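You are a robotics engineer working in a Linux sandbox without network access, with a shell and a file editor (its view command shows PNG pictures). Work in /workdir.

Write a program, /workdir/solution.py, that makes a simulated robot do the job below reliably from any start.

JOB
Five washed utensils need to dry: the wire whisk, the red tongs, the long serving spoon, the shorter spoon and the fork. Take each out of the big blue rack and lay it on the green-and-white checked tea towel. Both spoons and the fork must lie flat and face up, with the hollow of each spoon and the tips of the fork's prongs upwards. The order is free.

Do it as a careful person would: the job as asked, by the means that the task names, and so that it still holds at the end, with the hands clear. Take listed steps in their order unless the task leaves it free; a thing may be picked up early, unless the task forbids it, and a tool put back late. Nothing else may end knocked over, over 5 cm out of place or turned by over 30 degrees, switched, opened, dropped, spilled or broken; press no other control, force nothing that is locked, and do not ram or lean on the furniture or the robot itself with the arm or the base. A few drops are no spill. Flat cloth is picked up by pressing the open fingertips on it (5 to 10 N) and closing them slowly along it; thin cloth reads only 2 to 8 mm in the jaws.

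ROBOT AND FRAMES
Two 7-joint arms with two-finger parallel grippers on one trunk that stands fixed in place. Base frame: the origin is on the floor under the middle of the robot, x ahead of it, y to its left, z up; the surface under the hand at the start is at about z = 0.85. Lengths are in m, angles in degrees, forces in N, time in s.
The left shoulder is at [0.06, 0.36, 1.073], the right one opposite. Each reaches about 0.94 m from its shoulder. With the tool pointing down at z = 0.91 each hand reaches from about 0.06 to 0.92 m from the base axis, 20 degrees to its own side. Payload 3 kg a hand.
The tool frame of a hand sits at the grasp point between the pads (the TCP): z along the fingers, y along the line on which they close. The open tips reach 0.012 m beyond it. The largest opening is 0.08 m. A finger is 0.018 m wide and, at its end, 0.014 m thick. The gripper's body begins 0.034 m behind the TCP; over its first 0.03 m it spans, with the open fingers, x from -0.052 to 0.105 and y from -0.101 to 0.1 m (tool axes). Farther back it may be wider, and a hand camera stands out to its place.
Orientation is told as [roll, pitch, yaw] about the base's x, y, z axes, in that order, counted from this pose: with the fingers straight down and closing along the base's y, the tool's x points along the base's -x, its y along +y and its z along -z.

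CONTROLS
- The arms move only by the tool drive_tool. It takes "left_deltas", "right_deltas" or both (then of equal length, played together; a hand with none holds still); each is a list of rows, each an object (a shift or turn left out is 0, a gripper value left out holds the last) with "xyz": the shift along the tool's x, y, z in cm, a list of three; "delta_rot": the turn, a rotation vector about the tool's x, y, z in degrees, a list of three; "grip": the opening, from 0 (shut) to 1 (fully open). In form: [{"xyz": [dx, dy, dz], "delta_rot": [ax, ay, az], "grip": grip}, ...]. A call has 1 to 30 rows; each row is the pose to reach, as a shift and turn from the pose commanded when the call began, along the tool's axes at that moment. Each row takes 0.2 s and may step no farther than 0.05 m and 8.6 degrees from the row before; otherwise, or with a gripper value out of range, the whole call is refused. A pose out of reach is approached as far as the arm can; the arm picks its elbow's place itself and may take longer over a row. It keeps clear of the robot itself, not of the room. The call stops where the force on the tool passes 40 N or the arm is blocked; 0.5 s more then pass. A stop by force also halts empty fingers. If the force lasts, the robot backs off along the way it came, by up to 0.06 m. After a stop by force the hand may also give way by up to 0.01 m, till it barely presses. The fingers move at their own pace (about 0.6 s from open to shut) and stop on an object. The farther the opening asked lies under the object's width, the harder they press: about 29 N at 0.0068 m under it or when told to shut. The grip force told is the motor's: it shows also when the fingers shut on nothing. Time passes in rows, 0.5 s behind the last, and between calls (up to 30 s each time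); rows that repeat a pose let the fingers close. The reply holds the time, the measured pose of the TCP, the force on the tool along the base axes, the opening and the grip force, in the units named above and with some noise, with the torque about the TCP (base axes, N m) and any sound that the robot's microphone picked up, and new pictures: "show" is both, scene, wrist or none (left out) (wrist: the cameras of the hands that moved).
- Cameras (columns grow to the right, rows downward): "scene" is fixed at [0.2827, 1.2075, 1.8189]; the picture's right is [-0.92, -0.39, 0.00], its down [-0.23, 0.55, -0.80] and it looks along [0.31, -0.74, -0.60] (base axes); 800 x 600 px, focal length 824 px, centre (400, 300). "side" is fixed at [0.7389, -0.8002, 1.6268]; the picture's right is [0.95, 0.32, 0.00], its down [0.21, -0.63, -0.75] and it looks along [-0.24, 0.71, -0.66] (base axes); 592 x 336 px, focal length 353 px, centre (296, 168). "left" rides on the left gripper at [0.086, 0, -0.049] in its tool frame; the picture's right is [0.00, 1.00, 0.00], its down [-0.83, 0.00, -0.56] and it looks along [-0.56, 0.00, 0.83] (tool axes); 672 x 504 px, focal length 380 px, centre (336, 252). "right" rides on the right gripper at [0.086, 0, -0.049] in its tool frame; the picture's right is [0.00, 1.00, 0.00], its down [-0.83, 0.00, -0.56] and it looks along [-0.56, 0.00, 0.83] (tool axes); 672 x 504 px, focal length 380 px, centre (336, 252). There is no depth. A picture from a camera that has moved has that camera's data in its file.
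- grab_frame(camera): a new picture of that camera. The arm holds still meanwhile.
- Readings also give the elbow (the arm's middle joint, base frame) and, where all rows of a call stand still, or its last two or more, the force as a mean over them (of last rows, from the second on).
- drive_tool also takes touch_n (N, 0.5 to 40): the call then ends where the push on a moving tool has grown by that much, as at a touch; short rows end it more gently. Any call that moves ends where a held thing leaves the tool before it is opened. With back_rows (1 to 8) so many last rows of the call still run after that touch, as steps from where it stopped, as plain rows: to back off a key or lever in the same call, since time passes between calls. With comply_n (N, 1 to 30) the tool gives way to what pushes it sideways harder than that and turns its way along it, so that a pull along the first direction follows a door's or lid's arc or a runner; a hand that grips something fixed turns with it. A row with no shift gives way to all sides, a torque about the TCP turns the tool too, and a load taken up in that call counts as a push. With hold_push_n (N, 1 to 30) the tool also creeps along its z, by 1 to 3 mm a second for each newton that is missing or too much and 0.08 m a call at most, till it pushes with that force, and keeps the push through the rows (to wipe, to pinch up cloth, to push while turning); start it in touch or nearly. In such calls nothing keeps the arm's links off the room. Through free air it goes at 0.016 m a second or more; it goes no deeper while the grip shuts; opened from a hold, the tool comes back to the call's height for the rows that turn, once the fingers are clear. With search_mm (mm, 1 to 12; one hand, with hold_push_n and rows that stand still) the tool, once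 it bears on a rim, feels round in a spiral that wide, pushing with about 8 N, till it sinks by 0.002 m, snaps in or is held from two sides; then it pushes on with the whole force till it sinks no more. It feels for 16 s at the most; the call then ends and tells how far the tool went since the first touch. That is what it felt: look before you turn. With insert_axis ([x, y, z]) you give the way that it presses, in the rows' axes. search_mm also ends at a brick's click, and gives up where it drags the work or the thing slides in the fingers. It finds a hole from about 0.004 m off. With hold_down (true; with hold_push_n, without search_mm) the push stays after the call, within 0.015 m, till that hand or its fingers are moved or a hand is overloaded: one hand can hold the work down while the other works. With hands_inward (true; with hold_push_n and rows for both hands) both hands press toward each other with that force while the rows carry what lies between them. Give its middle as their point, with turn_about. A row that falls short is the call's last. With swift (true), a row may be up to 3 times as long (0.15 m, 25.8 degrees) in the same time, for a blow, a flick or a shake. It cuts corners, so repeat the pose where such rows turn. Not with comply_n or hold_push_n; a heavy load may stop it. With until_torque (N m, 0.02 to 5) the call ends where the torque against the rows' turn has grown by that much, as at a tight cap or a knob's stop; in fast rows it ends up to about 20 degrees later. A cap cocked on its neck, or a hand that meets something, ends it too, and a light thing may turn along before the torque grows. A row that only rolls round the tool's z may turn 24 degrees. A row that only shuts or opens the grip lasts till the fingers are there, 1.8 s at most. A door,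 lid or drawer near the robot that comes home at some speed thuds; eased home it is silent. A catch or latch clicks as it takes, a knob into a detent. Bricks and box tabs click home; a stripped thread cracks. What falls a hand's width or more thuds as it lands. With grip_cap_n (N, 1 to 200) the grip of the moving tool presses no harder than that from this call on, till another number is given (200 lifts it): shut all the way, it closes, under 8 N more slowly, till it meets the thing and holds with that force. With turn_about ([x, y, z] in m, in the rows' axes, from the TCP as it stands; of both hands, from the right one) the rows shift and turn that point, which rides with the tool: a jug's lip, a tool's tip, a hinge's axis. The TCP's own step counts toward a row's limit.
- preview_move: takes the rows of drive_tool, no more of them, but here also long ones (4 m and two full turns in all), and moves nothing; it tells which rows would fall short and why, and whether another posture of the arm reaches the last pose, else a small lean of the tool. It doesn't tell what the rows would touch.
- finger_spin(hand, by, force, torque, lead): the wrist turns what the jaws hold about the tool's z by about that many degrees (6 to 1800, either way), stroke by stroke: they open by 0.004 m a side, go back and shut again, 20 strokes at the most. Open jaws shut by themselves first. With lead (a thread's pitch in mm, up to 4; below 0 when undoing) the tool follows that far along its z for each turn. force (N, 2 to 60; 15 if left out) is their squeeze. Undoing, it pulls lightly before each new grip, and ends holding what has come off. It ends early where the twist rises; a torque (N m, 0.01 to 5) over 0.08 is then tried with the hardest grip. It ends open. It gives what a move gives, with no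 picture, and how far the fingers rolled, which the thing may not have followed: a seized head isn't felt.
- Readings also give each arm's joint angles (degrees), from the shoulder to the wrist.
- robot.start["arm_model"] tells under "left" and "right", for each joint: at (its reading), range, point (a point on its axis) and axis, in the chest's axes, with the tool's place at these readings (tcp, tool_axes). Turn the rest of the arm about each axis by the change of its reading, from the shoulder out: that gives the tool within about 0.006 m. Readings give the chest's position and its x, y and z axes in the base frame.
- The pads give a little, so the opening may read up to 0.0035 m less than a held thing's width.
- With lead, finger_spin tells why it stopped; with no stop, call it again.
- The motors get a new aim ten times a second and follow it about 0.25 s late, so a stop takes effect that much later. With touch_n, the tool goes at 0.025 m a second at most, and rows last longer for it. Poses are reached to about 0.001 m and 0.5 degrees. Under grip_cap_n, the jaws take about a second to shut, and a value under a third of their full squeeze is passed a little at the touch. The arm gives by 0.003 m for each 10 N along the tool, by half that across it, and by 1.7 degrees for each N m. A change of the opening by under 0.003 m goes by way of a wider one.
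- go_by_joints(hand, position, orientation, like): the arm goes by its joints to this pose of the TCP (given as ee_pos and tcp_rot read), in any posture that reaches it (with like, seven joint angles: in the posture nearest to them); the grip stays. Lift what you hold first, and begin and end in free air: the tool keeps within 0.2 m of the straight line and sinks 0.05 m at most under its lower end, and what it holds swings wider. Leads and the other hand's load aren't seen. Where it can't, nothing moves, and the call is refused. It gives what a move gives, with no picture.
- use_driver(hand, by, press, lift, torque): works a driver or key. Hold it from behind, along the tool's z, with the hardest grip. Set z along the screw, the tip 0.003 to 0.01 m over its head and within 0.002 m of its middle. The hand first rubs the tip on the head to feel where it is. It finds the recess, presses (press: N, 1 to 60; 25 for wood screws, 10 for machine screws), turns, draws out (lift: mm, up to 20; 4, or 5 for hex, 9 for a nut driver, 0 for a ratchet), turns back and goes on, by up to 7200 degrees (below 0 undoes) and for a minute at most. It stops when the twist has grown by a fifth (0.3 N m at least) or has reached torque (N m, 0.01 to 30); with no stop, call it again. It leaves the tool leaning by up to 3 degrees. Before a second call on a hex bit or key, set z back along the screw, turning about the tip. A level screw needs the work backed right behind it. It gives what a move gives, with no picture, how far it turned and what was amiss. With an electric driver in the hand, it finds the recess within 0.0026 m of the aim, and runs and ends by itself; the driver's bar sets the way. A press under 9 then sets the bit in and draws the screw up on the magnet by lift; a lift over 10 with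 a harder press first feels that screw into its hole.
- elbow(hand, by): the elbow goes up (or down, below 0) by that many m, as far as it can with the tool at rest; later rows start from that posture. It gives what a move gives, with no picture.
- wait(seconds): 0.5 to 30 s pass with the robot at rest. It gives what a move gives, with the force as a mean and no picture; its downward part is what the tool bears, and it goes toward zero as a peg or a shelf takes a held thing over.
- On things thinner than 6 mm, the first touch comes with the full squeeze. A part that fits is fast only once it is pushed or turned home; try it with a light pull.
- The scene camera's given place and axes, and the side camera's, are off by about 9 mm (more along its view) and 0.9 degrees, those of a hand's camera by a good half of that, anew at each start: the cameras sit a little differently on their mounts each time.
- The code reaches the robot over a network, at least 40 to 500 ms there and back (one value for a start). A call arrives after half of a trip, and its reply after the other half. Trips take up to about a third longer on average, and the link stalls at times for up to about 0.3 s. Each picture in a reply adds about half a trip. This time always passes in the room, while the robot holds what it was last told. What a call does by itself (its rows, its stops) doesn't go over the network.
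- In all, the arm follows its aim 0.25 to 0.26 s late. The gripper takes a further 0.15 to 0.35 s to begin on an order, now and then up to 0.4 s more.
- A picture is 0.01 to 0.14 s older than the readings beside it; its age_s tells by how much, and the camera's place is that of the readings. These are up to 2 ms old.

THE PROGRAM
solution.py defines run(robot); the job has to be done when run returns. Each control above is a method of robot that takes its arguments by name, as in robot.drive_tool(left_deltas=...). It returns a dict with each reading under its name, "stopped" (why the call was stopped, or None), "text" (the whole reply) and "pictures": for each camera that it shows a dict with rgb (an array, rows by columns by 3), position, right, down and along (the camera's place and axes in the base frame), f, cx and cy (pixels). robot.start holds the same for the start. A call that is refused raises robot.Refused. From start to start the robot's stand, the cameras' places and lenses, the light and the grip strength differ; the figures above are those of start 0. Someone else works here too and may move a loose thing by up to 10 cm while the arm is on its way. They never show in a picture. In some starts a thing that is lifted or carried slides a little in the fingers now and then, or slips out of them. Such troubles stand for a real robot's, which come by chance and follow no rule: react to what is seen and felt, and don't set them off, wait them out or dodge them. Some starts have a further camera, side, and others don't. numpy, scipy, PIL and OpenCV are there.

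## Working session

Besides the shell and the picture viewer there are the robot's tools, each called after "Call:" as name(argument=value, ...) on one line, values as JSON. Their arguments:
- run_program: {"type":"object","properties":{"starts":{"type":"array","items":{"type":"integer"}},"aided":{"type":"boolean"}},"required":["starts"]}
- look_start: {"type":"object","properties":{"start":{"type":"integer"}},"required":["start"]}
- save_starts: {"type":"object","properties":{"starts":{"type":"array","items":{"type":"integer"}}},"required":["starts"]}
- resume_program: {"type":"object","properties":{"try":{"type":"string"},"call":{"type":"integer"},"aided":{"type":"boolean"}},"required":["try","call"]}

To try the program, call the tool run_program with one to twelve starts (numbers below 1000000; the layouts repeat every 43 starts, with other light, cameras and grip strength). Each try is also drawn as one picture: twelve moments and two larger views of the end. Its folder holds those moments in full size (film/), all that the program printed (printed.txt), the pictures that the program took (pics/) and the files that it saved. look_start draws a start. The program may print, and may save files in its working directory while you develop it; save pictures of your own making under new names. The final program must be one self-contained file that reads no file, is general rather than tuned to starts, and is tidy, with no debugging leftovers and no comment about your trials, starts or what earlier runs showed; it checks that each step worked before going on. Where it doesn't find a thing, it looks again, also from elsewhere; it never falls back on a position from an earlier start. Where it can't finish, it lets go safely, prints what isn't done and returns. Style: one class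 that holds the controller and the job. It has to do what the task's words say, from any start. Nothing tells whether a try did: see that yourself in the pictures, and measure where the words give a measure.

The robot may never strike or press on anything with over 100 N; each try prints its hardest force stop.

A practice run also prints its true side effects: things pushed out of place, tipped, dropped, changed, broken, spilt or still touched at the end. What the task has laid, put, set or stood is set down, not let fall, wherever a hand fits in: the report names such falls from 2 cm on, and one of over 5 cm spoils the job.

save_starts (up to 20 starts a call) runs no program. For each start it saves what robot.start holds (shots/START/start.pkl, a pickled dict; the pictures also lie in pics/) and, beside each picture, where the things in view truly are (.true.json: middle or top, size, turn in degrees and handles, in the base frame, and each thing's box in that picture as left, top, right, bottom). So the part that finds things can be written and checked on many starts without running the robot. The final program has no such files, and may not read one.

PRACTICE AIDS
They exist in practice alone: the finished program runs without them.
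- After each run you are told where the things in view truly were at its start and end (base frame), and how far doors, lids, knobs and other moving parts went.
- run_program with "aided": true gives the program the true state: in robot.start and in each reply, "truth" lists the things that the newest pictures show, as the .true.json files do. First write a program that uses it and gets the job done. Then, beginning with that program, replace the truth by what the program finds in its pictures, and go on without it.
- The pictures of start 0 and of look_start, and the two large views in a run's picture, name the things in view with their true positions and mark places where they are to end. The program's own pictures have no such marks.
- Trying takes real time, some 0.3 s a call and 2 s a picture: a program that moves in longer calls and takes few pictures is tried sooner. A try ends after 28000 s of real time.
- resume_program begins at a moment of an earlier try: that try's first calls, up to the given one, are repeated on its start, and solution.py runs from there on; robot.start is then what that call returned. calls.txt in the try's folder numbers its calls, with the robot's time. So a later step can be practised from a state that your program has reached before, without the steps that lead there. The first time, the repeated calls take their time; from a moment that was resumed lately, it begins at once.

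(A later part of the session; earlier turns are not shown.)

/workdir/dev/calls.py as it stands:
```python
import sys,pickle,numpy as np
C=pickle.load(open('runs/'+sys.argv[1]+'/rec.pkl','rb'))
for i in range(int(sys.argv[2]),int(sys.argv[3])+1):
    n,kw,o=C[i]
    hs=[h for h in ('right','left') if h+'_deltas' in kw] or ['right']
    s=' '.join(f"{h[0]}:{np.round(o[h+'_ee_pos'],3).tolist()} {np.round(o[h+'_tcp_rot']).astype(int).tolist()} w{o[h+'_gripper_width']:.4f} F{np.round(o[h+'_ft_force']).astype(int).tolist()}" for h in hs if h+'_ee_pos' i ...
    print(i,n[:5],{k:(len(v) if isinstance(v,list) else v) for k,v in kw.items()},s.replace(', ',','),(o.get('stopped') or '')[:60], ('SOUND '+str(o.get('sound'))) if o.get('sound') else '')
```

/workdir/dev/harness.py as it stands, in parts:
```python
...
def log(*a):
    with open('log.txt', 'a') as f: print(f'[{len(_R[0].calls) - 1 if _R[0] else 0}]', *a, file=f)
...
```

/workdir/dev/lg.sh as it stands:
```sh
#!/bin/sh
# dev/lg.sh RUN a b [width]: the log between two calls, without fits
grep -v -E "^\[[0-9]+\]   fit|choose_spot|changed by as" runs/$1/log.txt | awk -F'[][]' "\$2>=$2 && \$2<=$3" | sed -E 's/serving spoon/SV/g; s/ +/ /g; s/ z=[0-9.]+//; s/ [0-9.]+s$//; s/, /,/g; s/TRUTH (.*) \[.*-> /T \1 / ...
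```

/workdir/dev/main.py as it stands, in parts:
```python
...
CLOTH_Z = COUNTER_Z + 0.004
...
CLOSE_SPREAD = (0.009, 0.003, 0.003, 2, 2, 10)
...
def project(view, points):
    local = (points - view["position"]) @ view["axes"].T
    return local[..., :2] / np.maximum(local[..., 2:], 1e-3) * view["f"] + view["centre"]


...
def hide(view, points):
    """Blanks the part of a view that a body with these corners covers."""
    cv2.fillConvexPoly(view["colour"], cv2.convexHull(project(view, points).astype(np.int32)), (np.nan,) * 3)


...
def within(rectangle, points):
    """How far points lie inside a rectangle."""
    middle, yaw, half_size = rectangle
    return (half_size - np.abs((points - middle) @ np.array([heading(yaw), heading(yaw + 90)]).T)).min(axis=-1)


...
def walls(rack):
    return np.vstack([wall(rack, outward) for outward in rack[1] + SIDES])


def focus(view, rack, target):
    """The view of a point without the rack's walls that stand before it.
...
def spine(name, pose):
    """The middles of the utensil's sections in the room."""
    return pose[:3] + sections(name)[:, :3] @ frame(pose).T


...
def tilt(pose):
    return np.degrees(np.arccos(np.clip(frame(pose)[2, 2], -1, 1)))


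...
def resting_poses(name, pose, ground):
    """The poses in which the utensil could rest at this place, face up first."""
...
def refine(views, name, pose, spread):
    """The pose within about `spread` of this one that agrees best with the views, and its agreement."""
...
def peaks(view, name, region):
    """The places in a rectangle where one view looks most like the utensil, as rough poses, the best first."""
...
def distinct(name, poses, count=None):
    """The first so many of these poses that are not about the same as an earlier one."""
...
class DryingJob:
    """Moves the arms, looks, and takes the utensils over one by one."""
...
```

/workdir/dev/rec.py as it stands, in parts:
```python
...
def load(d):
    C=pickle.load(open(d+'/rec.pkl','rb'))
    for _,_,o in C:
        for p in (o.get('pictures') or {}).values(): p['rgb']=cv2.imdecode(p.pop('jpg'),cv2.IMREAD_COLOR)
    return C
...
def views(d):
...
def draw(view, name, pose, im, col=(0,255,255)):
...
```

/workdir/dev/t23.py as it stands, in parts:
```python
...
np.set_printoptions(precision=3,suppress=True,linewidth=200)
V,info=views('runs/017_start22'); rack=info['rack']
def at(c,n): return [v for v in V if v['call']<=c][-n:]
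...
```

View /workdir/runs/034_start35/film.png

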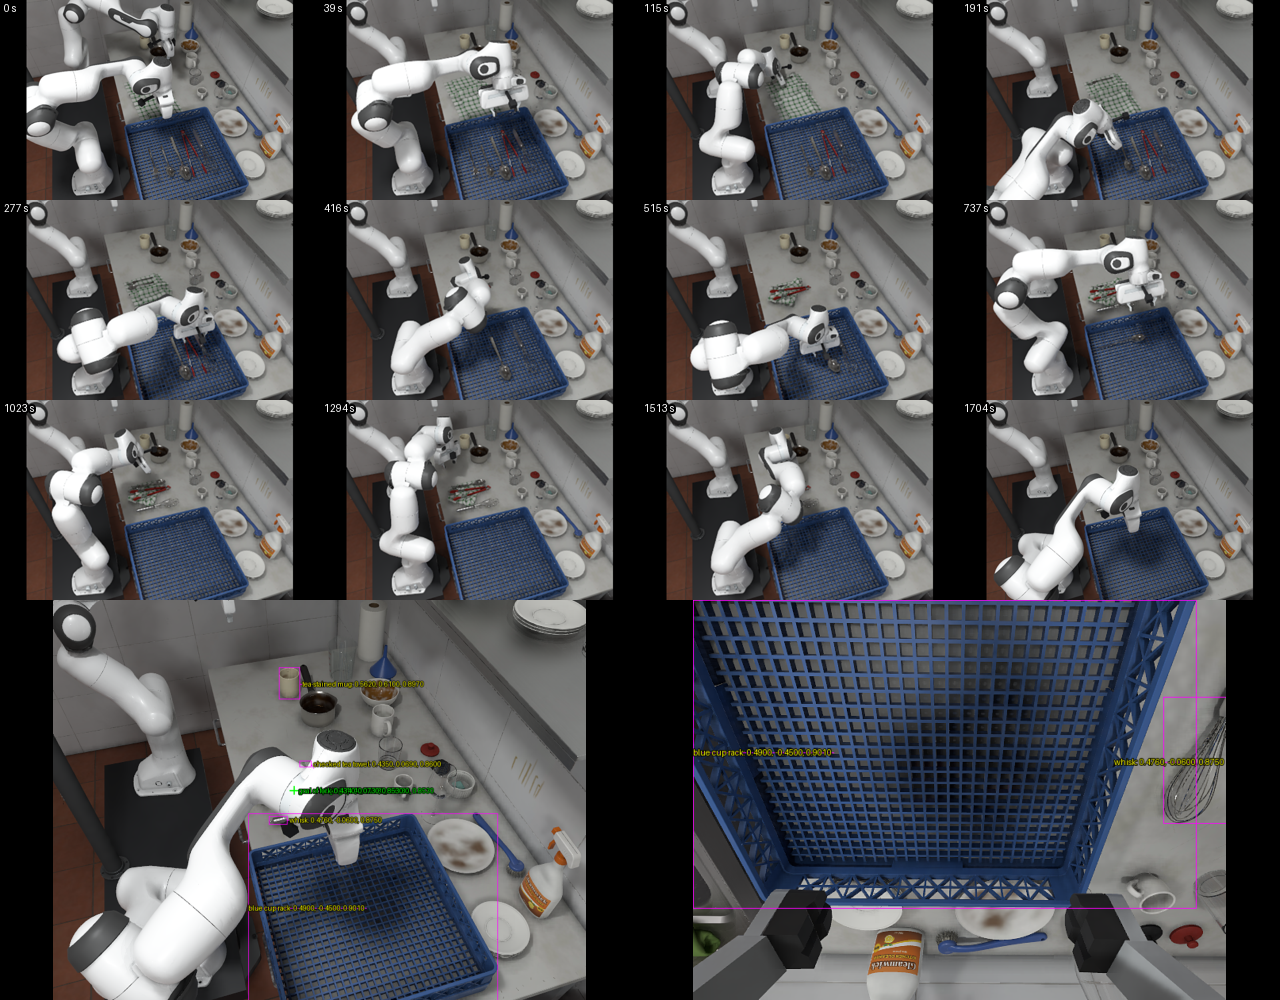

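```bash
cd /workdir; python3 dev/calls.py 034_start35 157 176 | cut -c1-170; echo; sh dev/lg.sh 034_start39 0 45 150; echo ...; sh dev/lg.sh 034_start39 255 480 150
```

```text
157 grab_ {'camera': 'right'}   
158 drive {'right_deltas': 14} r:[0.441,-0.097,1.022] [0,15,-1] w0.0802 F[0,-1,0]  
159 drive {'right_deltas': 5} r:[0.44,-0.097,0.941] [0,15,-1] w0.0802 F[0,0,0]  
160 wait {'seconds': 0.5} r:[0.44,-0.097,0.941] [0,15,-1] w0.0802 F[0,0,0]  
161 grab_ {'camera': 'right'}   
162 drive {'right_deltas': 4} r:[0.439,-0.098,0.929] [0,15,0] w0.0802 F[-1,0,0]  
163 drive {'right_deltas': 11, 'touch_n': 4} r:[0.439,-0.098,0.873] [0,15,0] w0.0802 F[0,1,0]  
164 drive {'right_deltas': 12, 'touch_n': 2.5} r:[0.439,-0.098,0.867] [0,15,0] w0.0785 F[-1,0,4] stopped in row 10 (right hand): the force on the tool change 
165 wait {'seconds': 0.5} r:[0.439,-0.098,0.867] [0,15,0] w0.0790 F[0,1,2]  
166 drive {'right_deltas': 1} r:[0.439,-0.098,0.87] [0,15,0] w0.0791 F[0,0,0]  
167 drive {'right_deltas': 2} r:[0.439,-0.098,0.871] [0,15,0] w0.0191 F[0,0,2]  
168 drive {'right_deltas': 4} r:[0.44,-0.099,0.89] [0,15,0] w0.0190 F[0,-1,-2]  
169 drive {'right_deltas': 5} r:[0.439,-0.099,1.02] [0,15,0] w0.0190 F[-1,0,-2]  
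170 drive {'right_deltas': 3} r:[0.438,-0.1,1.151] [0,15,0] w0.0190 F[0,0,-2]  
171 drive {'right_deltas': 23} r:[0.507,0.071,1.152] [0,15,-174] w0.0153 F[0,1,-2]  
172 drive {'right_deltas': 3} r:[0.506,0.071,1.02] [0,15,-174] w0.0152 F[0,-1,-1]  
173 drive {'right_deltas': 3} r:[0.505,0.072,0.94] [0,15,-174] w0.0152 F[-1,0,-2]  
174 wait {'seconds': 0.5} r:[0.506,0.072,0.94] [0,15,-174] w0.0152 F[1,1,-1]  
175 drive {'right_deltas': 13, 'touch_n': 3} r:[0.509,0.073,0.883] [0,15,-174] w0.0153 F[0,0,0] stopped in row 13 (right hand): the force on the tool change 
176 wait {'seconds': 0.5} r:[0.509,0.073,0.884] [0,15,-174] w0.0153 F[0,0,0]  

[19] map_towel () -> None ([0.417,0.002,0.854] 5.866 [0.137,0.191])[-3.3231,4.5456,0.631,-1.8,3.,-4.6]
[25] search fork:0.90 spoon:0.92 tongs:1.14 SV:0.97 whisk:0.98 | {fork:[0.299,-0.4807,0.8629,270.,0.,0.] spoon:[0.3687,-0.4793,0.862,269.8,-0.,0.] ton
[25] find_rack () -> None ([0.437,-0.501,0.952] -90 [0.25,0.25])
[27] T fork [0.252,-0.473,0.874] -87.0 tilt 0
[28] T fork [0.227,-0.47,0.874] -87.0 tilt 0
[29] pick (fork -1) -> None w=0.0800
[37] search fork:0.79 spoon:0.93 tongs:1.14 SV:0.98 whisk:0.97 | {fork:[0.2282,-0.4729,0.8615,271.,0.,0.] spoon:[0.3688,-0.4778,0.8621,269.9,-0.6,0.] 
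...
[264] set_down (whisk right) -> True w=0.0334
[268] glance (whisk) -> None done
[268] choose_nudge (fork) -> ([0.217,-0.461,0.88] [180.,-33.,0.] 0.095 False) w=0.0798
[273] nudge (fork 0.095 False) -> None w=0.0001
[280] search fork:0.79 | {fork:[0.2263,-0.4713,0.8613,271.7,0.2,0.]}
[280] choose_nudge (fork) -> ([0.218,-0.473,0.88] [180.,-33.,0.] 0.105 False) w=0.0796
[287] T fork [0.233,-0.47,0.874] -87.0 tilt 0
[289] nudge (fork 0.105 False) -> None w=0.0000
[296] search fork:0.88 | {fork:[0.2329,-0.4696,0.8624,272.,0.1,0.]}
[296] choose_nudge (fork) -> ([0.219,-0.446,0.88] [180.,-33.,0.] 0.095 False) w=0.0796
[304] nudge (fork 0.095 False) -> None w=0.0000
[311] search fork:0.89 | {fork:[0.233,-0.4699,0.8643,272.3,0.1,0.]}
[311] choose_nudge (fork) -> ([0.218,-0.435,0.88] [180.,-33.,0.] 0.105 False) w=0.0796
[316] nudge (fork 0.105 False) -> None w=0.0000
[323] search fork:0.88 | {fork:[0.2322,-0.4693,0.8631,272.,0.7,0.]}
[323] choose_nudge (fork) -> ([0.221,-0.483,0.882] [181.987,-33.,0.] 0.105 False) w=0.0801
[329] T fork [0.254,-0.468,0.874] -80.0 tilt 0
[331] nudge (fork 0.105 False) -> None w=0.0003
[338] search fork:0.92 | {fork:[0.2532,-0.47,0.8636,279.9,-0.4,0.]}
[338] choose_nudge (fork) -> ([0.235,-0.459,0.881] [180.,-33.,0.] 0.075 False) w=0.0801
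[344] T fork [0.266,-0.469,0.874] -88.0 tilt 0
[346] nudge (fork 0.075 False) -> None w=0.0000
[353] search fork:0.96 | {fork:[0.2648,-0.4695,0.8622,272.7,-0.8,0.]}
[353] choose_nudge (fork) -> ([0.249,-0.458,0.88] [180.,-24.,0.] 0.065 False) w=0.0798
[359] T fork [0.323,-0.469,0.874] -94.0 tilt 0
[360] nudge (fork 0.065 False) -> None w=0.0001
[367] search fork:0.87 | {fork:[0.3221,-0.4683,0.8614,265.7,0.6,0.]}
[379] pick (fork -1) -> (-0.008 -1) w=0.0069
[379] DROP fork 20
[382] T fork [0.375,-0.474,0.874] 64.0 tilt 0
[390] search fork:1.03 | {fork:[0.3736,-0.4751,0.8629,63.8,-0.1,0.]}
[399] examine fork 1.11 tilt 0/0 | [0.3736,-0.4751,0.8629,63.8,-0.1,0.] [0.3744,-0.4742,0.8634,64.,-0.2,-0.4]
[411] pick (fork -1) -> (-0.008 -1) w=0.0071
[413] T fork [0.414,-0.495,0.874] 141.0 tilt 0
[413] STOP the held thing left the tool; the co [0.4287,-0.5001,1.1499] [1.0,-0.1,-0.6] 0.0001
[421] search fork:1.06 | {fork:[0.413,-0.4962,0.8635,140.4,0.5,0.]}
[431] examine fork 1.09 tilt 0/0 | [0.413,-0.4962,0.8635,140.4,0.5,0.] [0.4126,-0.4961,0.8632,140.4,-0.2,0.2]
[446] examine SV 0.77 tilt 9/4 | [0.4091,0.1123,0.854,186.,0.,0.] [0.4114,0.112,0.8509,187.,0.2,8.6]
[446] inspect (SV) -> None done
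[463] examine SV 0.77 tilt 5/2 | [0.4114,0.112,0.8509,187.,0.2,8.6] [0.411,0.1129,0.8507,187.,0.2,5.1]
[463] inspect (SV) -> None done
[472] examine spoon 0.83 tilt 2/5 | [0.3728,0.143,0.854,3.8,0.,0.] [0.3737,0.1455,0.8515,2.9,-0.9,2.]
[472] inspect (spoon) -> None done
[479] search fork:1.07 | {fork:[0.4132,-0.4962,0.8636,140.3,0.7,0.]}
```

```bash
cd /workdir; cat dev/t32.py; cat dev/harness.py | head -50
```

```text
# overlay of the poses noted before a call on the picture of that call: run:call ...
import sys; sys.path.insert(0,'dev')
from cases import *
tiles=[]
for arg in sys.argv[1:]:
    run,call=arg.split(':'); call=int(call); V,info=views('runs/'+run); N=pickle.load(open('runs/'+run+'/notes.pkl','rb'))
    v=[v for v in V if v['call']<=call][-1]; poses=[n[3] for n in N if n[0]<=call and n[1]!='search'][-1]
    im=np.clip(np.exp(np.nan_to_num(v['colour']))-12,0,255).astype(np.uint8)[...,::-1].copy()
    for n,p in poses.items():
        for q in project(v,skin(n,p)[:2*len(sections(n))])[::2]: cv2.circle(im,tuple(int(x) for x in np.clip(q,-9999,9999)),1,(0,255,255),-1)
    cv2.putText(im,arg,(5,20),0,0.6,(0,255,255),2); tiles.append(im)
while len(tiles)%2: tiles.append(tiles[0]*0)
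cv2.imwrite('dev/v.png',np.vstack([np.hstack(tiles[i:i+2]) for i in range(0,len(tiles),2)]))


# ======== practice harness ========
import pickle as _pk, time as _time, traceback as _tb
np.set_printoptions(precision=4, suppress=True, linewidth=200)
_R = [None]; LIMIT = [1800]
def log(*a):
    with open('log.txt', 'a') as f: print(f'[{len(_R[0].calls) - 1 if _R[0] else 0}]', *a, file=f)
def _short(x):
    if isinstance(x, np.ndarray): return np.array2string(x.round(3) if x.shape != (6,) else np.append(x[:3].round(4), x[3:].round(1)), separator=',').replace(' ', '')
    if isinstance(x, dict): return '{' + ' '.join(f'{k}:{_short(v)}' for k, v in x.items()) + '}' if 'colour' not in x else 'view'
    if isinstance(x, (list, tuple)): return '(' + ' '.join(map(_short, x)) + ')'
    return f'{x:.4g}' if isinstance(x, float) else str(x)
class _Rec:
    def __init__(s, robot):
        s._r = robot; s.start = robot.start; s.Refused = robot.Refused; s.calls = [('start', {}, robot.start)]; s.truth = {}; s.notes = []
        s.see(robot.start)
    def see(s, out):
        for t in out.get('truth') or []:
            if t['name'] in SHAPES or 'towel' in t['name'] or 'rack' in t['name']:
                o = s.truth.get(t['name'])
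                held = out.get('right_grip_force', 9) > 3 and out.get('right_gripper_width', 1) > 0.002 and out.get('right_ee_pos') and np.linalg.norm(np.subtract(out['right_ee_pos'], t['centre'])) < 0.08
                if o and not (held and abs(o.get('tilt', 0) - t.get('tilt', 0)) < 4) and (np.abs(np.subtract(o['centre'], t['centre'])).max() > 0.004 or abs(wrap(o.get('yaw',0) - t.get('yaw',0))) > 3 or abs(o.get('tilt',0) - t.get('tilt',0)) > 4):
                    log('  TRUTH', t['name'], o['centre'], o.get('yaw',0), '->', t['centre'], t.get('yaw',0), 'tilt', t.get('tilt',0))
                s.truth[t['name']] = t
    def __getattr__(s, name):
        def call(**kw):
            try: out = getattr(s._r, name)(**kw)
            except s.Refused as e: log('  REFUSED', name, str(e)[:200]); raise
            s.calls.append((name, kw, out)); s.see(out)
            if out.get('clock', 0) > LIMIT[0]: raise KeyboardInterrupt('practice run too long')
            if out.get('stopped'): log('  STOP', out['stopped'].split(': ')[-1][:36], out['right_ee_pos'], out['right_ft_force'], out['right_gripper_width'])
            if name != 'elbow' and 'out of reach' in out.get('text', ''): log('  SHORT', out['text'].split('as far as the arm can: ')[1].split(chr(10))[0][:90].replace(' (1 is at the shoulder)', ''))
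            return out
        return call
def _wrap(owner, name):
    fn = getattr(owner, name) if owner else globals()[name]
    def inner(*a, **k):
        t = _time.process_time()
        try: out = fn(*a, **k)
        except Exception: log(_tb.format_exc()); raise
        extra = ''
        if owner: extra = f'z={a[0].pose()[0][2]:.4f} w={a[0].opening():.4f}'
        if name == 'map_towel': extra = _short(a[0].towel) + _short(a[0].mount * 1000)
        if name == 'search': res = out; out = {k: (p, v) for k, p, v in res}; extra = ' '.join(f'{k}:{v[1]:.2f}' for k, v in out.items()); _R[0].notes.append((len(_R[0].calls), name, {}, out)); log(name, extra, '|', _short({k: v[0] for k, v in out.items()})); return res
        if name == 'examine': t = _R[0].truth.get(a[1], {}); log('examine', a[1], f"{out[1]:.2f} tilt {tilt(out[0]):.0f}/{t.get('tilt')}", 'FALSE' if t and np.linalg.norm(out[0][:2] - t['centre'][:2]) > 0.025 else '', '|', _short(a[2]), _short(out[0])); return out
        if name == 'find_rack': extra = _short(a[0].rack)
        if name in ('inspect', 'glance'): extra = 'LOST' if a[1] not in a[0].poses else 'done' if a[0].is_done(a[1]) else 'waiting'
        log(name, _short([x for x in a if isinstance(x, (str, int, float))]), '->', _short(out), extra, f'{_time.process_time() - t:.1f}s')
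        _R[0].notes.append((len(_R[0].calls), name, {k: v for k, v in vars(a[0]).items() if k in ('mount', 'rack', 'towel')} if owner else {}, dict(a[0].poses) if owner else {}))
```

```bash
cd /workdir; python3 dev/calls.py 034_start39 268 346 | grep -v -E "grab_|wait" | cut -c1-140 | awk '$0 ~ /touch_n|hold_push/' ; python3 dev/t32.py 034_start35:150 034_start35:161 034_start35:193 034_start22:151; cat dev/cases.py | head -30
```

```text
272 drive {'right_deltas': 28, 'touch_n': 2.5} r:[0.216,-0.462,0.889] [0,-33,180] w0.0001 F[0,0,0] stopped in row 28 (right hand): the force
284 drive {'right_deltas': 29, 'touch_n': 2.5} r:[0.218,-0.474,0.888] [0,-33,-180] w0.0000 F[0,0,1] stopped in row 29 (right hand): the forc
287 drive {'right_deltas': 27, 'touch_n': 5} r:[0.229,-0.474,0.89] [0,-33,-180] w0.0000 F[0,0,0] stopped in row 5 (right hand): the force on
300 drive {'right_deltas': 27, 'touch_n': 2.5} r:[0.218,-0.446,0.888] [0,-33,180] w0.0000 F[0,0,0] stopped in row 27 (right hand): the force
303 drive {'right_deltas': 24, 'touch_n': 5} r:[0.313,-0.446,0.889] [0,-33,180] w0.0000 F[0,0,0]  
315 drive {'right_deltas': 28, 'touch_n': 2.5} r:[0.217,-0.436,0.888] [0,-33,180] w0.0000 F[2,0,0] stopped in row 28 (right hand): the force
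327 drive {'right_deltas': 28, 'touch_n': 2.5} r:[0.22,-0.483,0.89] [0,-33,-178] w0.0003 F[0,0,0]  
328 drive {'right_deltas': 7, 'touch_n': 2.5} r:[0.221,-0.483,0.884] [0,-33,-178] w0.0003 F[0,0,0]  
329 drive {'right_deltas': 27, 'touch_n': 5} r:[0.245,-0.483,0.884] [0,-33,-178] w0.0003 F[1,0,1] stopped in row 8 (right hand): the force o
342 drive {'right_deltas': 28, 'touch_n': 2.5} r:[0.234,-0.459,0.887] [0,-33,180] w0.0000 F[0,1,0]  
343 drive {'right_deltas': 7, 'touch_n': 2.5} r:[0.235,-0.459,0.88] [0,-33,180] w0.0000 F[0,0,0]  
344 drive {'right_deltas': 19, 'touch_n': 5} r:[0.253,-0.458,0.88] [0,-33,180] w0.0000 F[1,0,0] stopped in row 6 (right hand): the force on 
# cache of recorded inspects: python3 dev/cases.py  -> dev/cases.pkl
import sys,glob,os; sys.path.insert(0,'dev')
from rec import *
import main,re
from main import *
def pack(v): return dict({k:v[k] for k in ('position','axes','f','centre')},jpg=cv2.imencode('.jpg',v['rgb'],[cv2.IMWRITE_JPEG_QUALITY,97,cv2.IMWRITE_JPEG_SAMPLING_FACTOR,cv2.IMWRITE_JPEG_SAMPLING_FACTOR_444])[1],nan=np.packbits(np.isnan(v['colour'][...,0])))
def unpack(p):
    rgb=cv2.imdecode(p['jpg'],1); c=make_view(dict(rgb=rgb,position=0,right=0,down=0,along=0,f=0,cx=0,cy=0))['colour'].astype(np.float32)
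    c[np.unpackbits(p['nan']).reshape(504,672)>0]=np.nan; return dict(p,colour=c,rgb=rgb)
if __name__=='__main__':
  for d in sys.argv[1:]:
    if not os.path.exists(d+'/rec.pkl'): continue
    L=open(d+'/log.txt').read(); V,info=views(d); out=[]; plain={}
    for c,name in re.findall(r'\[(\d+)\] inspect \((.*?)\)',L):
        fits=re.findall(rf'\[{c}\]   fit {name} \(\[(.*?)\] (\S+)\)',L)
        if len(fits)<2: continue
        vs=[v for v in V if v['call']<=int(c)][-3:]
        if name not in vs[-1]['truth']: continue
        T=vs[-1]['truth'][name]; before=np.array(eval(max(fits[:2],key=lambda f:float(f[1]))[0]))
        N=[n for n in pickle.load(open(d+'/notes.pkl','rb')) if n[0]<=vs[0]['call'] and name in n[3]]
        if N:
            b=N[-1][3][name]; b=b[0] if isinstance(b,tuple) else b
            if np.linalg.norm(b[:2]-before[:2])<0.04: before=b
        real=np.linalg.norm(before[:2]-T['centre'][:2])<0.04
        key=(name,real,*np.round(before[:2]/0.02).astype(int),T['tilt']//30); plain[key]=plain.get(key,0)+1
        if plain[key]>1: continue
        out.append(dict(run=d[5:],call=int(c),name=name,before=before,real=real,T=T,rack=info['rack'],towel=info['towel'],views=[pack(v) for v in vs]))
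    os.makedirs('/tmp/cases',exist_ok=True); pickle.dump(out,open('/tmp/cases/'+d[5:]+'.pkl','wb')); print(d,len(out),sum(not o['real'] for o in out),end='; ')
```

View /workdir/dev/v.png

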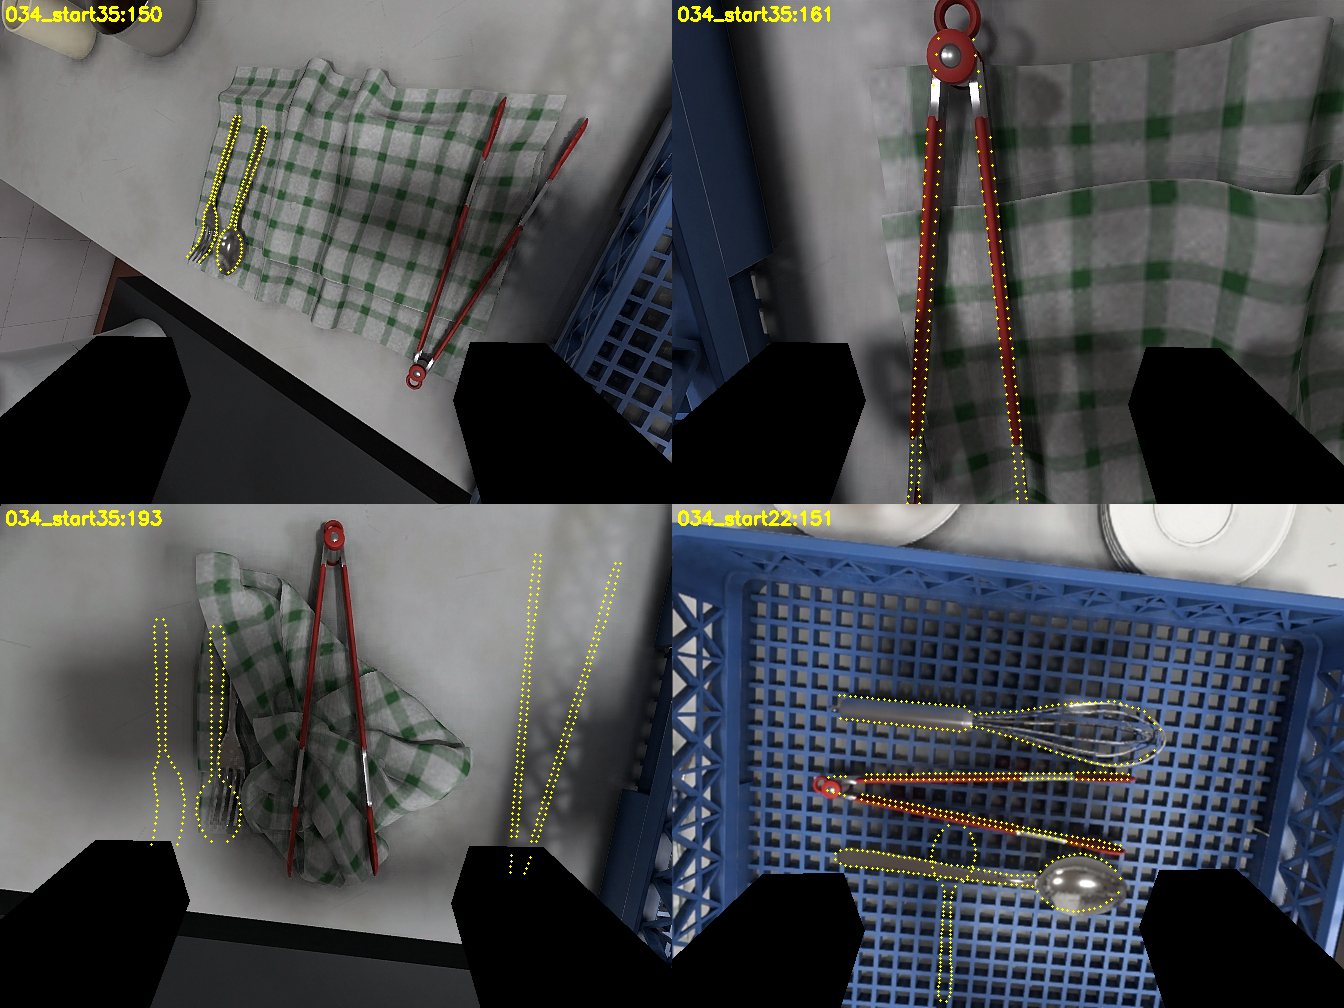

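```bash
cd /workdir; sh dev/lg.sh 034_start22 95 232 165; python3 dev/t32.py 034_start22:147 034_start22:182 034_start22:185 034_start22:188 034_start22:198 034_start22:216
```

```text
[98] pick (spoon -1) -> (0 -1) w=0.0070
[98] DROP spoon 12
[100] T spoon [0.444,-0.456,0.88] -1.0 tilt 23
[108] search spoon:0.80 tongs:1.10 SV:0.90 whisk:0.95 | {spoon:[0.4436,-0.4549,0.8637,1.2,0.5,0.] tongs:[0.5593,-0.4784,0.8626,270.,0.2,0.] SV:[0.4889,-0.4786,0.8629
[117] examine spoon 0.80 tilt 15/23 | [0.4436,-0.4549,0.8637,1.2,0.5,0.] [0.4423,-0.4586,0.8693,-0.,-3.3,-14.9]
[129] pick (spoon -1) -> (0 -1) w=0.0063
[131] T spoon [0.485,-0.501,1.151] -178.0 tilt 29
[133] T spoon [0.573,-0.203,0.857] 159.0 tilt 168
[133] STOP the held thing left the tool; the co [0.4422,-0.0694,1.1516] [0.9,3.0,0.2] 0.0
[141] search spoon:0.53 tongs:1.12 SV:0.88 whisk:0.95 | {spoon:[0.6405,-0.4849,0.8819,282.5,-7.7,180.] tongs:[0.559,-0.4779,0.8627,270.,0.1,0.] SV:[0.4877,-0.4788,0.
[147] search spoon:0.50 | {spoon:[0.2531,0.1236,0.8672,95.6,-9.3,129.]}
[157] examine spoon 0.51 tilt 165/168 FALSE | [0.6405,-0.4849,0.8819,282.5,-7.7,180.] [0.6345,-0.5036,0.8804,274.5,7.5,166.6]
[166] examine spoon 0.31 tilt 87/168 FALSE | [0.2531,0.1236,0.8672,95.6,-9.3,129.] [0.2504,0.1478,0.8599,94.,-5.5,87.1]
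[172] search spoon:0.48 | {spoon:[0.5235,-0.5292,0.8685,247.7,-35.7,-30.6]}
[178] search spoon:0.58 | {spoon:[0.5524,-0.219,0.9088,-13.,4.3,228.]}
[188] examine spoon 0.52 tilt 164/168 | [0.5524,-0.219,0.9088,-13.,4.3,228.] [0.5721,-0.2046,0.8621,-23.8,-10.6,192.3]
[189] SHORT row 22 (row 22: joint 3,7 at its end; short by 0.015 m and 8.0 deg
[194] relax (right) -> None w=0.0799
[203] examine spoon 0.43 tilt 2/168 FALSE | [0.5235,-0.5292,0.8685,247.7,-35.7,-30.6] [0.5257,-0.537,0.8691,237.6,0.7,1.7]
[203] choose_nudge (spoon) -> ([0.567,-0.223,0.871] [270.,-24.,0.] 0.085 False) w=0.0799
[209] nudge (spoon 0.085 False) -> None w=0.0000
[216] search spoon:0.70 tongs:1.11 SV:0.87 whisk:0.94 | {spoon:[0.6436,-0.4972,0.8787,102.1,-7.3,180.] tongs:[0.5591,-0.4783,0.8629,270.,0.,0.] SV:[0.4879,-0.4785,0.
[225] examine spoon 0.67 tilt 142/168 FALSE | [0.6436,-0.4972,0.8787,102.1,-7.3,180.] [0.6391,-0.4838,0.9023,98.2,0.1,217.6]
```

View /workdir/dev/v.png

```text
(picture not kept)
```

```bash
cd /workdir; cat > dev/t40.py <<'E'
# picks outside the rack in all recorded runs: did the towel move?
import sys,glob,pickle,re,os; sys.path.insert(0,'dev')
from main import *
for d in sorted(glob.glob('runs/0[123]*')):
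    if not os.path.exists(d+'/notes.pkl') or d<'runs/017': continue
    L=open(d+'/log.txt').read(); N=pickle.load(open(d+'/notes.pkl','rb'))
    picks=re.findall(r'\[(\d+)\] pick \((.*?) -?1\) -> (.*?) z=\S+ w=(\S+)',L)
    for c,name,res,w in picks:
        c=int(c); n=[x for x in N if x[0]==c and x[1]=='pick']
        if not n or name not in n[0][3] or n[0][2].get('rack') is None: continue
        p=n[0][3][name]; p=p[0] if isinstance(p,tuple) else p
        if within(n[0][2]['rack'],p[:3])>0: continue
        tw=[(int(k),eval(a),eval(b)) for k,a,b in re.findall(r'\[(\d+)\]   TRUTH checked tea towel (\[.*?\]) \S+ -> (\[.*?\])',L) if c-4<=int(k)<=c+4]
        mv=max([np.linalg.norm(np.subtract(b,tw[0][1])) for _,a,b in tw]+[0])
        print(d[5:],c,name[:7],f'in {within(n[0][2]["towel"],p[:3]):.3f} tilt {tilt(p):.0f}',res[:14],w,f'towel moved {mv:.3f}' if mv else '')
E
python3 dev/t40.py
```

```text
(no output)
```

```bash
cd /workdir; sed -i 's/x\[0\]==c and/x[0]==c+1 and/' dev/t40.py; python3 dev/t40.py; cat dev/t29.py; cat dev/rec.py
```

```text
023_start18 176 fork in 0.061 tilt 175 (0.05 1) 0.0237 
023_start3 297 spoon in 0.036 tilt 13 None 0.0000 
023_start3 331 spoon in 0.027 tilt 16 None 0.0000 
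023_start3 365 spoon in 0.029 tilt 9 None 0.0001 
023_start3 401 fork in 0.076 tilt 0 (-0.008 -1) 0.0070 
023_start30 262 spoon in 0.092 tilt 175 (-0.045 -1) 0.0097 
023_start35 136 fork in 0.096 tilt 176 (0.05 1) 0.0239 
023_start35 497 spoon in 0.075 tilt 173 None 0.0199 
023_start36 165 fork in 0.081 tilt 176 (0.05 -1) 0.0237 
026_start22 606 serving in 0.117 tilt 4 (0.012 1) 0.0091 
026_start35 583 serving in 0.023 tilt 22 (0.012 1) 0.0081 
028_start14 259 whisk in 0.087 tilt 0 (-0.045 1) 0.0195 
028_start14 297 spoon in 0.081 tilt 0 (0 1) 0.0061 
028_start14 394 fork in 0.111 tilt 13 (0.004 -1) 0.0061 
028_start14 421 fork in 0.090 tilt 0 None 0.0304 
028_start14 474 fork in 0.090 tilt 15 (-0.008 1) 0.0069 
030_start14 138 fork in 0.091 tilt 0 None 0.0000 
030_start14 173 fork in 0.092 tilt 1 (-0.008 -1) 0.0064 
030_start14 205 fork in 0.089 tilt 0 None 0.0299 
030_start14 324 serving in 0.122 tilt 159 None 0.0353 
030_start14 407 fork in 0.064 tilt 23 None 0.0027 towel moved 0.096
030_start14 485 fork in 0.046 tilt 21 None 0.0224 
030_start14 578 fork in 0.091 tilt 13 None 0.0000 
030_start14 651 fork in 0.044 tilt 19 None 0.0298 
030_start14 721 fork in 0.092 tilt 163 None 0.0344 
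030_start18 168 serving in 0.091 tilt 176 (-0.005 1) 0.0101 
030_start42 226 whisk in 0.021 tilt 31 (-0.045 1) 0.0197 
030_start5 256 spoon in 0.102 tilt 10 (0 1) 0.0058 
034_start26 220 serving in 0.095 tilt 1 (0.012 1) 0.0085 
034_start3 76 fork in 0.089 tilt 167 (0.05 1) 0.0231 towel moved 0.006
034_start3 334 serving in 0.063 tilt 7 (0.012 1) 0.0090 
034_start35 169 tongs in 0.026 tilt 2 (-0.0416 -1) 0.0190 towel moved 0.106
034_start39 89 spoon in 0.092 tilt 10 (0 1) 0.0059 
# search benchmark: t29.py filter module[:dict] ...
import sys,glob,time,importlib; sys.path.insert(0,'dev')
from cases import *
cv2.setNumThreads(1)
C=[c for f in sorted(glob.glob('/tmp/cases2/*.pkl')) for c in pickle.load(open(f,'rb'))]
for i,c in enumerate(C): c['i']=i; c['here']=(within(c['rack'],np.array(c['T'][c['name']]['centre']))>0)==c['in_rack']
C=[c for c in C if eval(sys.argv[1])]
for arg in sys.argv[2:]:
    mod,_,sets=arg.partition(':'); M=importlib.import_module(mod); vars(M).update(eval(sets or '{}')); M.SEEN=0.2; hit=[]; miss=[]; false=[]; t0=time.process_time()
    for c in C:
        name,T,rack,towel=c['name'],c['T'],c['rack'],c['towel']; vs=[unpack(v) for v in c['views']]
        j=M.DryingJob.__new__(M.DryingJob); j.rack,j.towel,j.false_leads,j.hunches=rack,towel,[],[]; j.poses={n:tpose(T,n) for n in SHAPES if n!=name}
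        r=((j.search_rack if c['in_rack'] else j.search_counter)(vs)+[(name,np.zeros(6),0)])[0][1:]
        centre=np.array(T[name]['centre']); ok=np.linalg.norm(r[0][:2]-centre[:2])<0.03
        (hit if ok else miss if c['here'] else false).append((round(float(r[1]),2),f"{c['run'][1:3]}_{c['run'][9:]}:{c['call']}{name[:2]}{'I' if c['in_rack'] else 'O'}t{T[name]['tilt']}"))
        c['r']=r
    pickle.dump({(c['run'],c['call'],c['name']):c['r'] for c in C},open(f'/tmp/res_{mod}.pkl','wb'))
    f=lambda L:' '.join(f'{t}={s}' for s,t in L)
    print(arg,len(hit),'hit, quartiles',np.percentile([s for s,_ in hit] or [0],[10,25,50,75]).round(2),f(sorted(hit)[:8]),f'{time.process_time()-t0:.0f}s'); print('  missed',f(miss)); print('  ',len(false),'false',f(sorted(false)[::-1][:10]),flush=True)
import pickle,cv2,numpy as np
def load(d):
    C=pickle.load(open(d+'/rec.pkl','rb'))
    for _,_,o in C:
        for p in (o.get('pictures') or {}).values(): p['rgb']=cv2.imdecode(p.pop('jpg'),cv2.IMREAD_COLOR)
    return C
def pics(d):
    out=[]; last=None
    for i,(n,kw,o) in enumerate(load(d)):
        if n=='grab_frame':
            p=o['pictures'][kw['camera']]; p.update(call=i,cam=kw['camera'],state=last,truth={t['name']:t for t in o.get('truth') or []}); out.append(p)
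        elif 'right_ee_pos' in o: last=o
    return out
def views(d):
    "list of (call, view, state, truth so far)"
    import main
    N=pickle.load(open(d+'/notes.pkl','rb')); info=[n[2] for n in N if n[2].get('rack') is not None]
    info=info[0] if info else dict(mount=np.zeros(6),rack=None,towel=None)
    out=[]; last=None; T={}
    for i,(n,kw,o) in enumerate(load(d)):
        T=dict(T,**{t['name']:t for t in o.get('truth') or []})
        if n=='grab_frame':
            class R:
                start=last
                def wait(**k): return last
                def grab_frame(**k): return o
            j=main.DryingJob(R); j.mount=info['mount']; v=j.picture(); v.update(call=i,state=last,truth=T,rgb=o['pictures']['right']['rgb']); out.append(v)
        elif 'right_ee_pos' in o: last=o
    return out,info
def tpose(T,n,z=None):
    import main
    t=T[n]; c=np.array(t['centre'][:2])
    if n=='tongs': c=c-0.014*main.heading(t['yaw']+90)[:2]
    return np.array([*c,z or (0.863 if t['centre'][2]>0.869 and n!='whisk' or t['centre'][2]>0.886 else 0.851),t['yaw'],0,0])
def draw(view, name, pose, im, col=(0,255,255)):
    from main import sections,frame,project
    shape=sections(name); A=frame(pose); mid=pose[:3]+shape[:,:3]@A.T
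    n=np.cross(A[:,0],mid-view['position']); n/=np.linalg.norm(n,axis=1,keepdims=True)
    e=np.linalg.norm(n@A[:,1:]*shape[:,3:5],axis=1,keepdims=True); k=im.shape[1]/view['colour'].shape[1]
    for sg in (-1,1):
        for p in (project(view,mid+sg*n*e)+0.5)*k:
            if abs(p).max()<5000: cv2.circle(im,(int(p[0]),int(p[1])),1,col,-1)
```

```bash
cd /workdir; cat > dev/t41.py <<'E'
import sys; sys.path.insert(0,'dev')
from cases import *
V,info=views('runs/034_start22'); rack,towel=info['rack'],info['towel']
def at(*calls): return [v for v in V if v['call'] in calls]
print([v['call'] for v in V if 130<v['call']<232])
true=np.array([0.573,-0.203,0.85,159,0,0]); j=DryingJob.__new__(DryingJob); j.rack,j.towel,j.hunches=rack,towel,[]
tiles=[]
for lo,hi in ((142,147),(173,178),(179,188)):
    vs=[focus(v,rack,true[:3]) for v in V if lo<=v['call']<=hi]
    st=resting_poses('spoon',true,CLOTH_Z-0.003)[1]
    p,s=refine(vs,'spoon',st,CLOSE_SPREAD); print(lo,p.round(3),round(s,2),[round(refine([v],'spoon',p,(1e-4,)*6)[1],2) for v in vs])
    for v in vs:
        if hi<180:
            v2=dict(v,colour=v['colour'].copy()); hide(v2,walls(rack))
            pk=distinct('spoon',peaks(v2,'spoon',(*towel[:2],towel[2]+0.08)),30)
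            print('   rank',[(i,q[[0,1,3]].round(3).tolist()) for i,q in enumerate(pk) if np.linalg.norm(q[:2]-true[:2])<0.05], 'inside', within((*towel[:2],towel[2]+0.08),spine('spoon',p))[[0,-1]].round(3))
            v=v2
        im=np.clip(np.exp(np.nan_to_num(v['colour']))-12,0,255).astype(np.uint8)[...,::-1].copy(); draw(v,'spoon',p,im)
        c=project(v,p[:3]).astype(int); im=np.pad(im,((200,200),(200,200),(0,0)))[c[1]+50:c[1]+350,c[0]+50:c[0]+350]; tiles.append(cv2.resize(im,(330,330)))
while len(tiles)%4: tiles.append(tiles[0]*0)
cv2.imwrite('dev/v.png',np.vstack([np.hstack(tiles[i:i+4]) for i in range(0,len(tiles),4)]))
E
OMP_NUM_THREADS=1 python3 dev/t41.py; ls /tmp/cases /tmp/cases2 | wc -l; head -c 1500 dev/t27.py
```

```text
[138, 141, 144, 147, 150, 154, 157, 160, 163, 166, 169, 172, 175, 178, 181, 185, 188, 197, 200, 203, 213, 216, 219, 222, 225, 229]
142 [  0.571  -0.203   0.861 160.422  -7.474 163.392] 0.64 [np.float64(0.73), np.float64(0.52)]
   rank [(12, [0.547, -0.186, 333.0]), (16, [0.571, -0.195, 159.0]), (20, [0.566, -0.227, 180.0]), (22, [0.534, -0.226, 3.0])] inside [0.016 0.1  ]
   rank [(7, [0.554, -0.235, 0.0]), (10, [0.548, -0.235, 180.0]), (24, [0.563, -0.195, 156.0])] inside [0.016 0.1  ]
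173 [  0.571  -0.205   0.865 157.674  -6.844 160.997] 0.71 [np.float64(0.71), np.float64(0.68)]
   rank [] inside [0.01  0.102]
   rank [(7, [0.55, -0.227, 0.0]), (16, [0.544, -0.186, 333.0]), (19, [0.569, -0.197, 159.0]), (27, [0.548, -0.226, 177.0])] inside [0.01  0.102]
179 [  0.577  -0.206   0.865 158.028  -3.214 172.645] 0.67 [np.float64(0.61), np.float64(0.7), np.float64(0.57)]
69
# inspect benchmark: t27.py module filter
import sys,glob,importlib; sys.path.insert(0,'dev')
from cases import *
cv2.setNumThreads(1)
C=[c for f in sorted(glob.glob('/tmp/cases/*.pkl')) for c in pickle.load(open(f,'rb'))]
C=[c for c in C if eval(sys.argv[1])]
for arg in sys.argv[2:]:
    mod,_,sets=arg.partition(':'); M=importlib.import_module(mod); vars(M).update(eval(sets or '{}')); R=[]
    for c in C:
        name,before=c['name'],c['before']; vs=[unpack(v) for v in c['views']]; head=spine(name,before)[-20]
        if hasattr(M,'focus'): vs=[M.focus(v,c['rack'],head) for v in vs]
        else: [M.hide_walls(v,c['rack'],head) for v in vs[1:]]
        p,s=M.best_fit(vs,name,before,RACK_FLOOR_Z if within(c['rack'],before[:3])>0 else CLOTH_Z); R.append((c,p,s-M.doubt(name,p,c['rack'])))
    real=[r for r in R if r[0]['real']]; false=[r for r in R if not r[0]['real']]
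    tag=lambda c:f"{c['run'][1:3]}_{c['run'][9:]}:{c['call']}{c['name'][:2]}"
    print(arg,len(real),'real; quartiles',np.percentile([s for _,_,s in real],[10,25,50,75]).round(2),'lowest',*[f'{tag(c)}={s:.2f}' for c,p,s in sorted(real,key=lambda r:r[2])[:9]])
    print('   wrong',[f"{tag(c)} {tilt(p):.0f}/{c['T']['tilt']} {s:.2f}" for c,p,s in real if c['name'] in FACE_UP and abs(tilt(p)-c['T']['tilt'])>20])
    print('  ',len(false),'false; highest',*[f'{tag(c)}={s:.2f}' for c,p,s in sorted(false,key=lambda r:-r[2])[:9]],flush=True)
```

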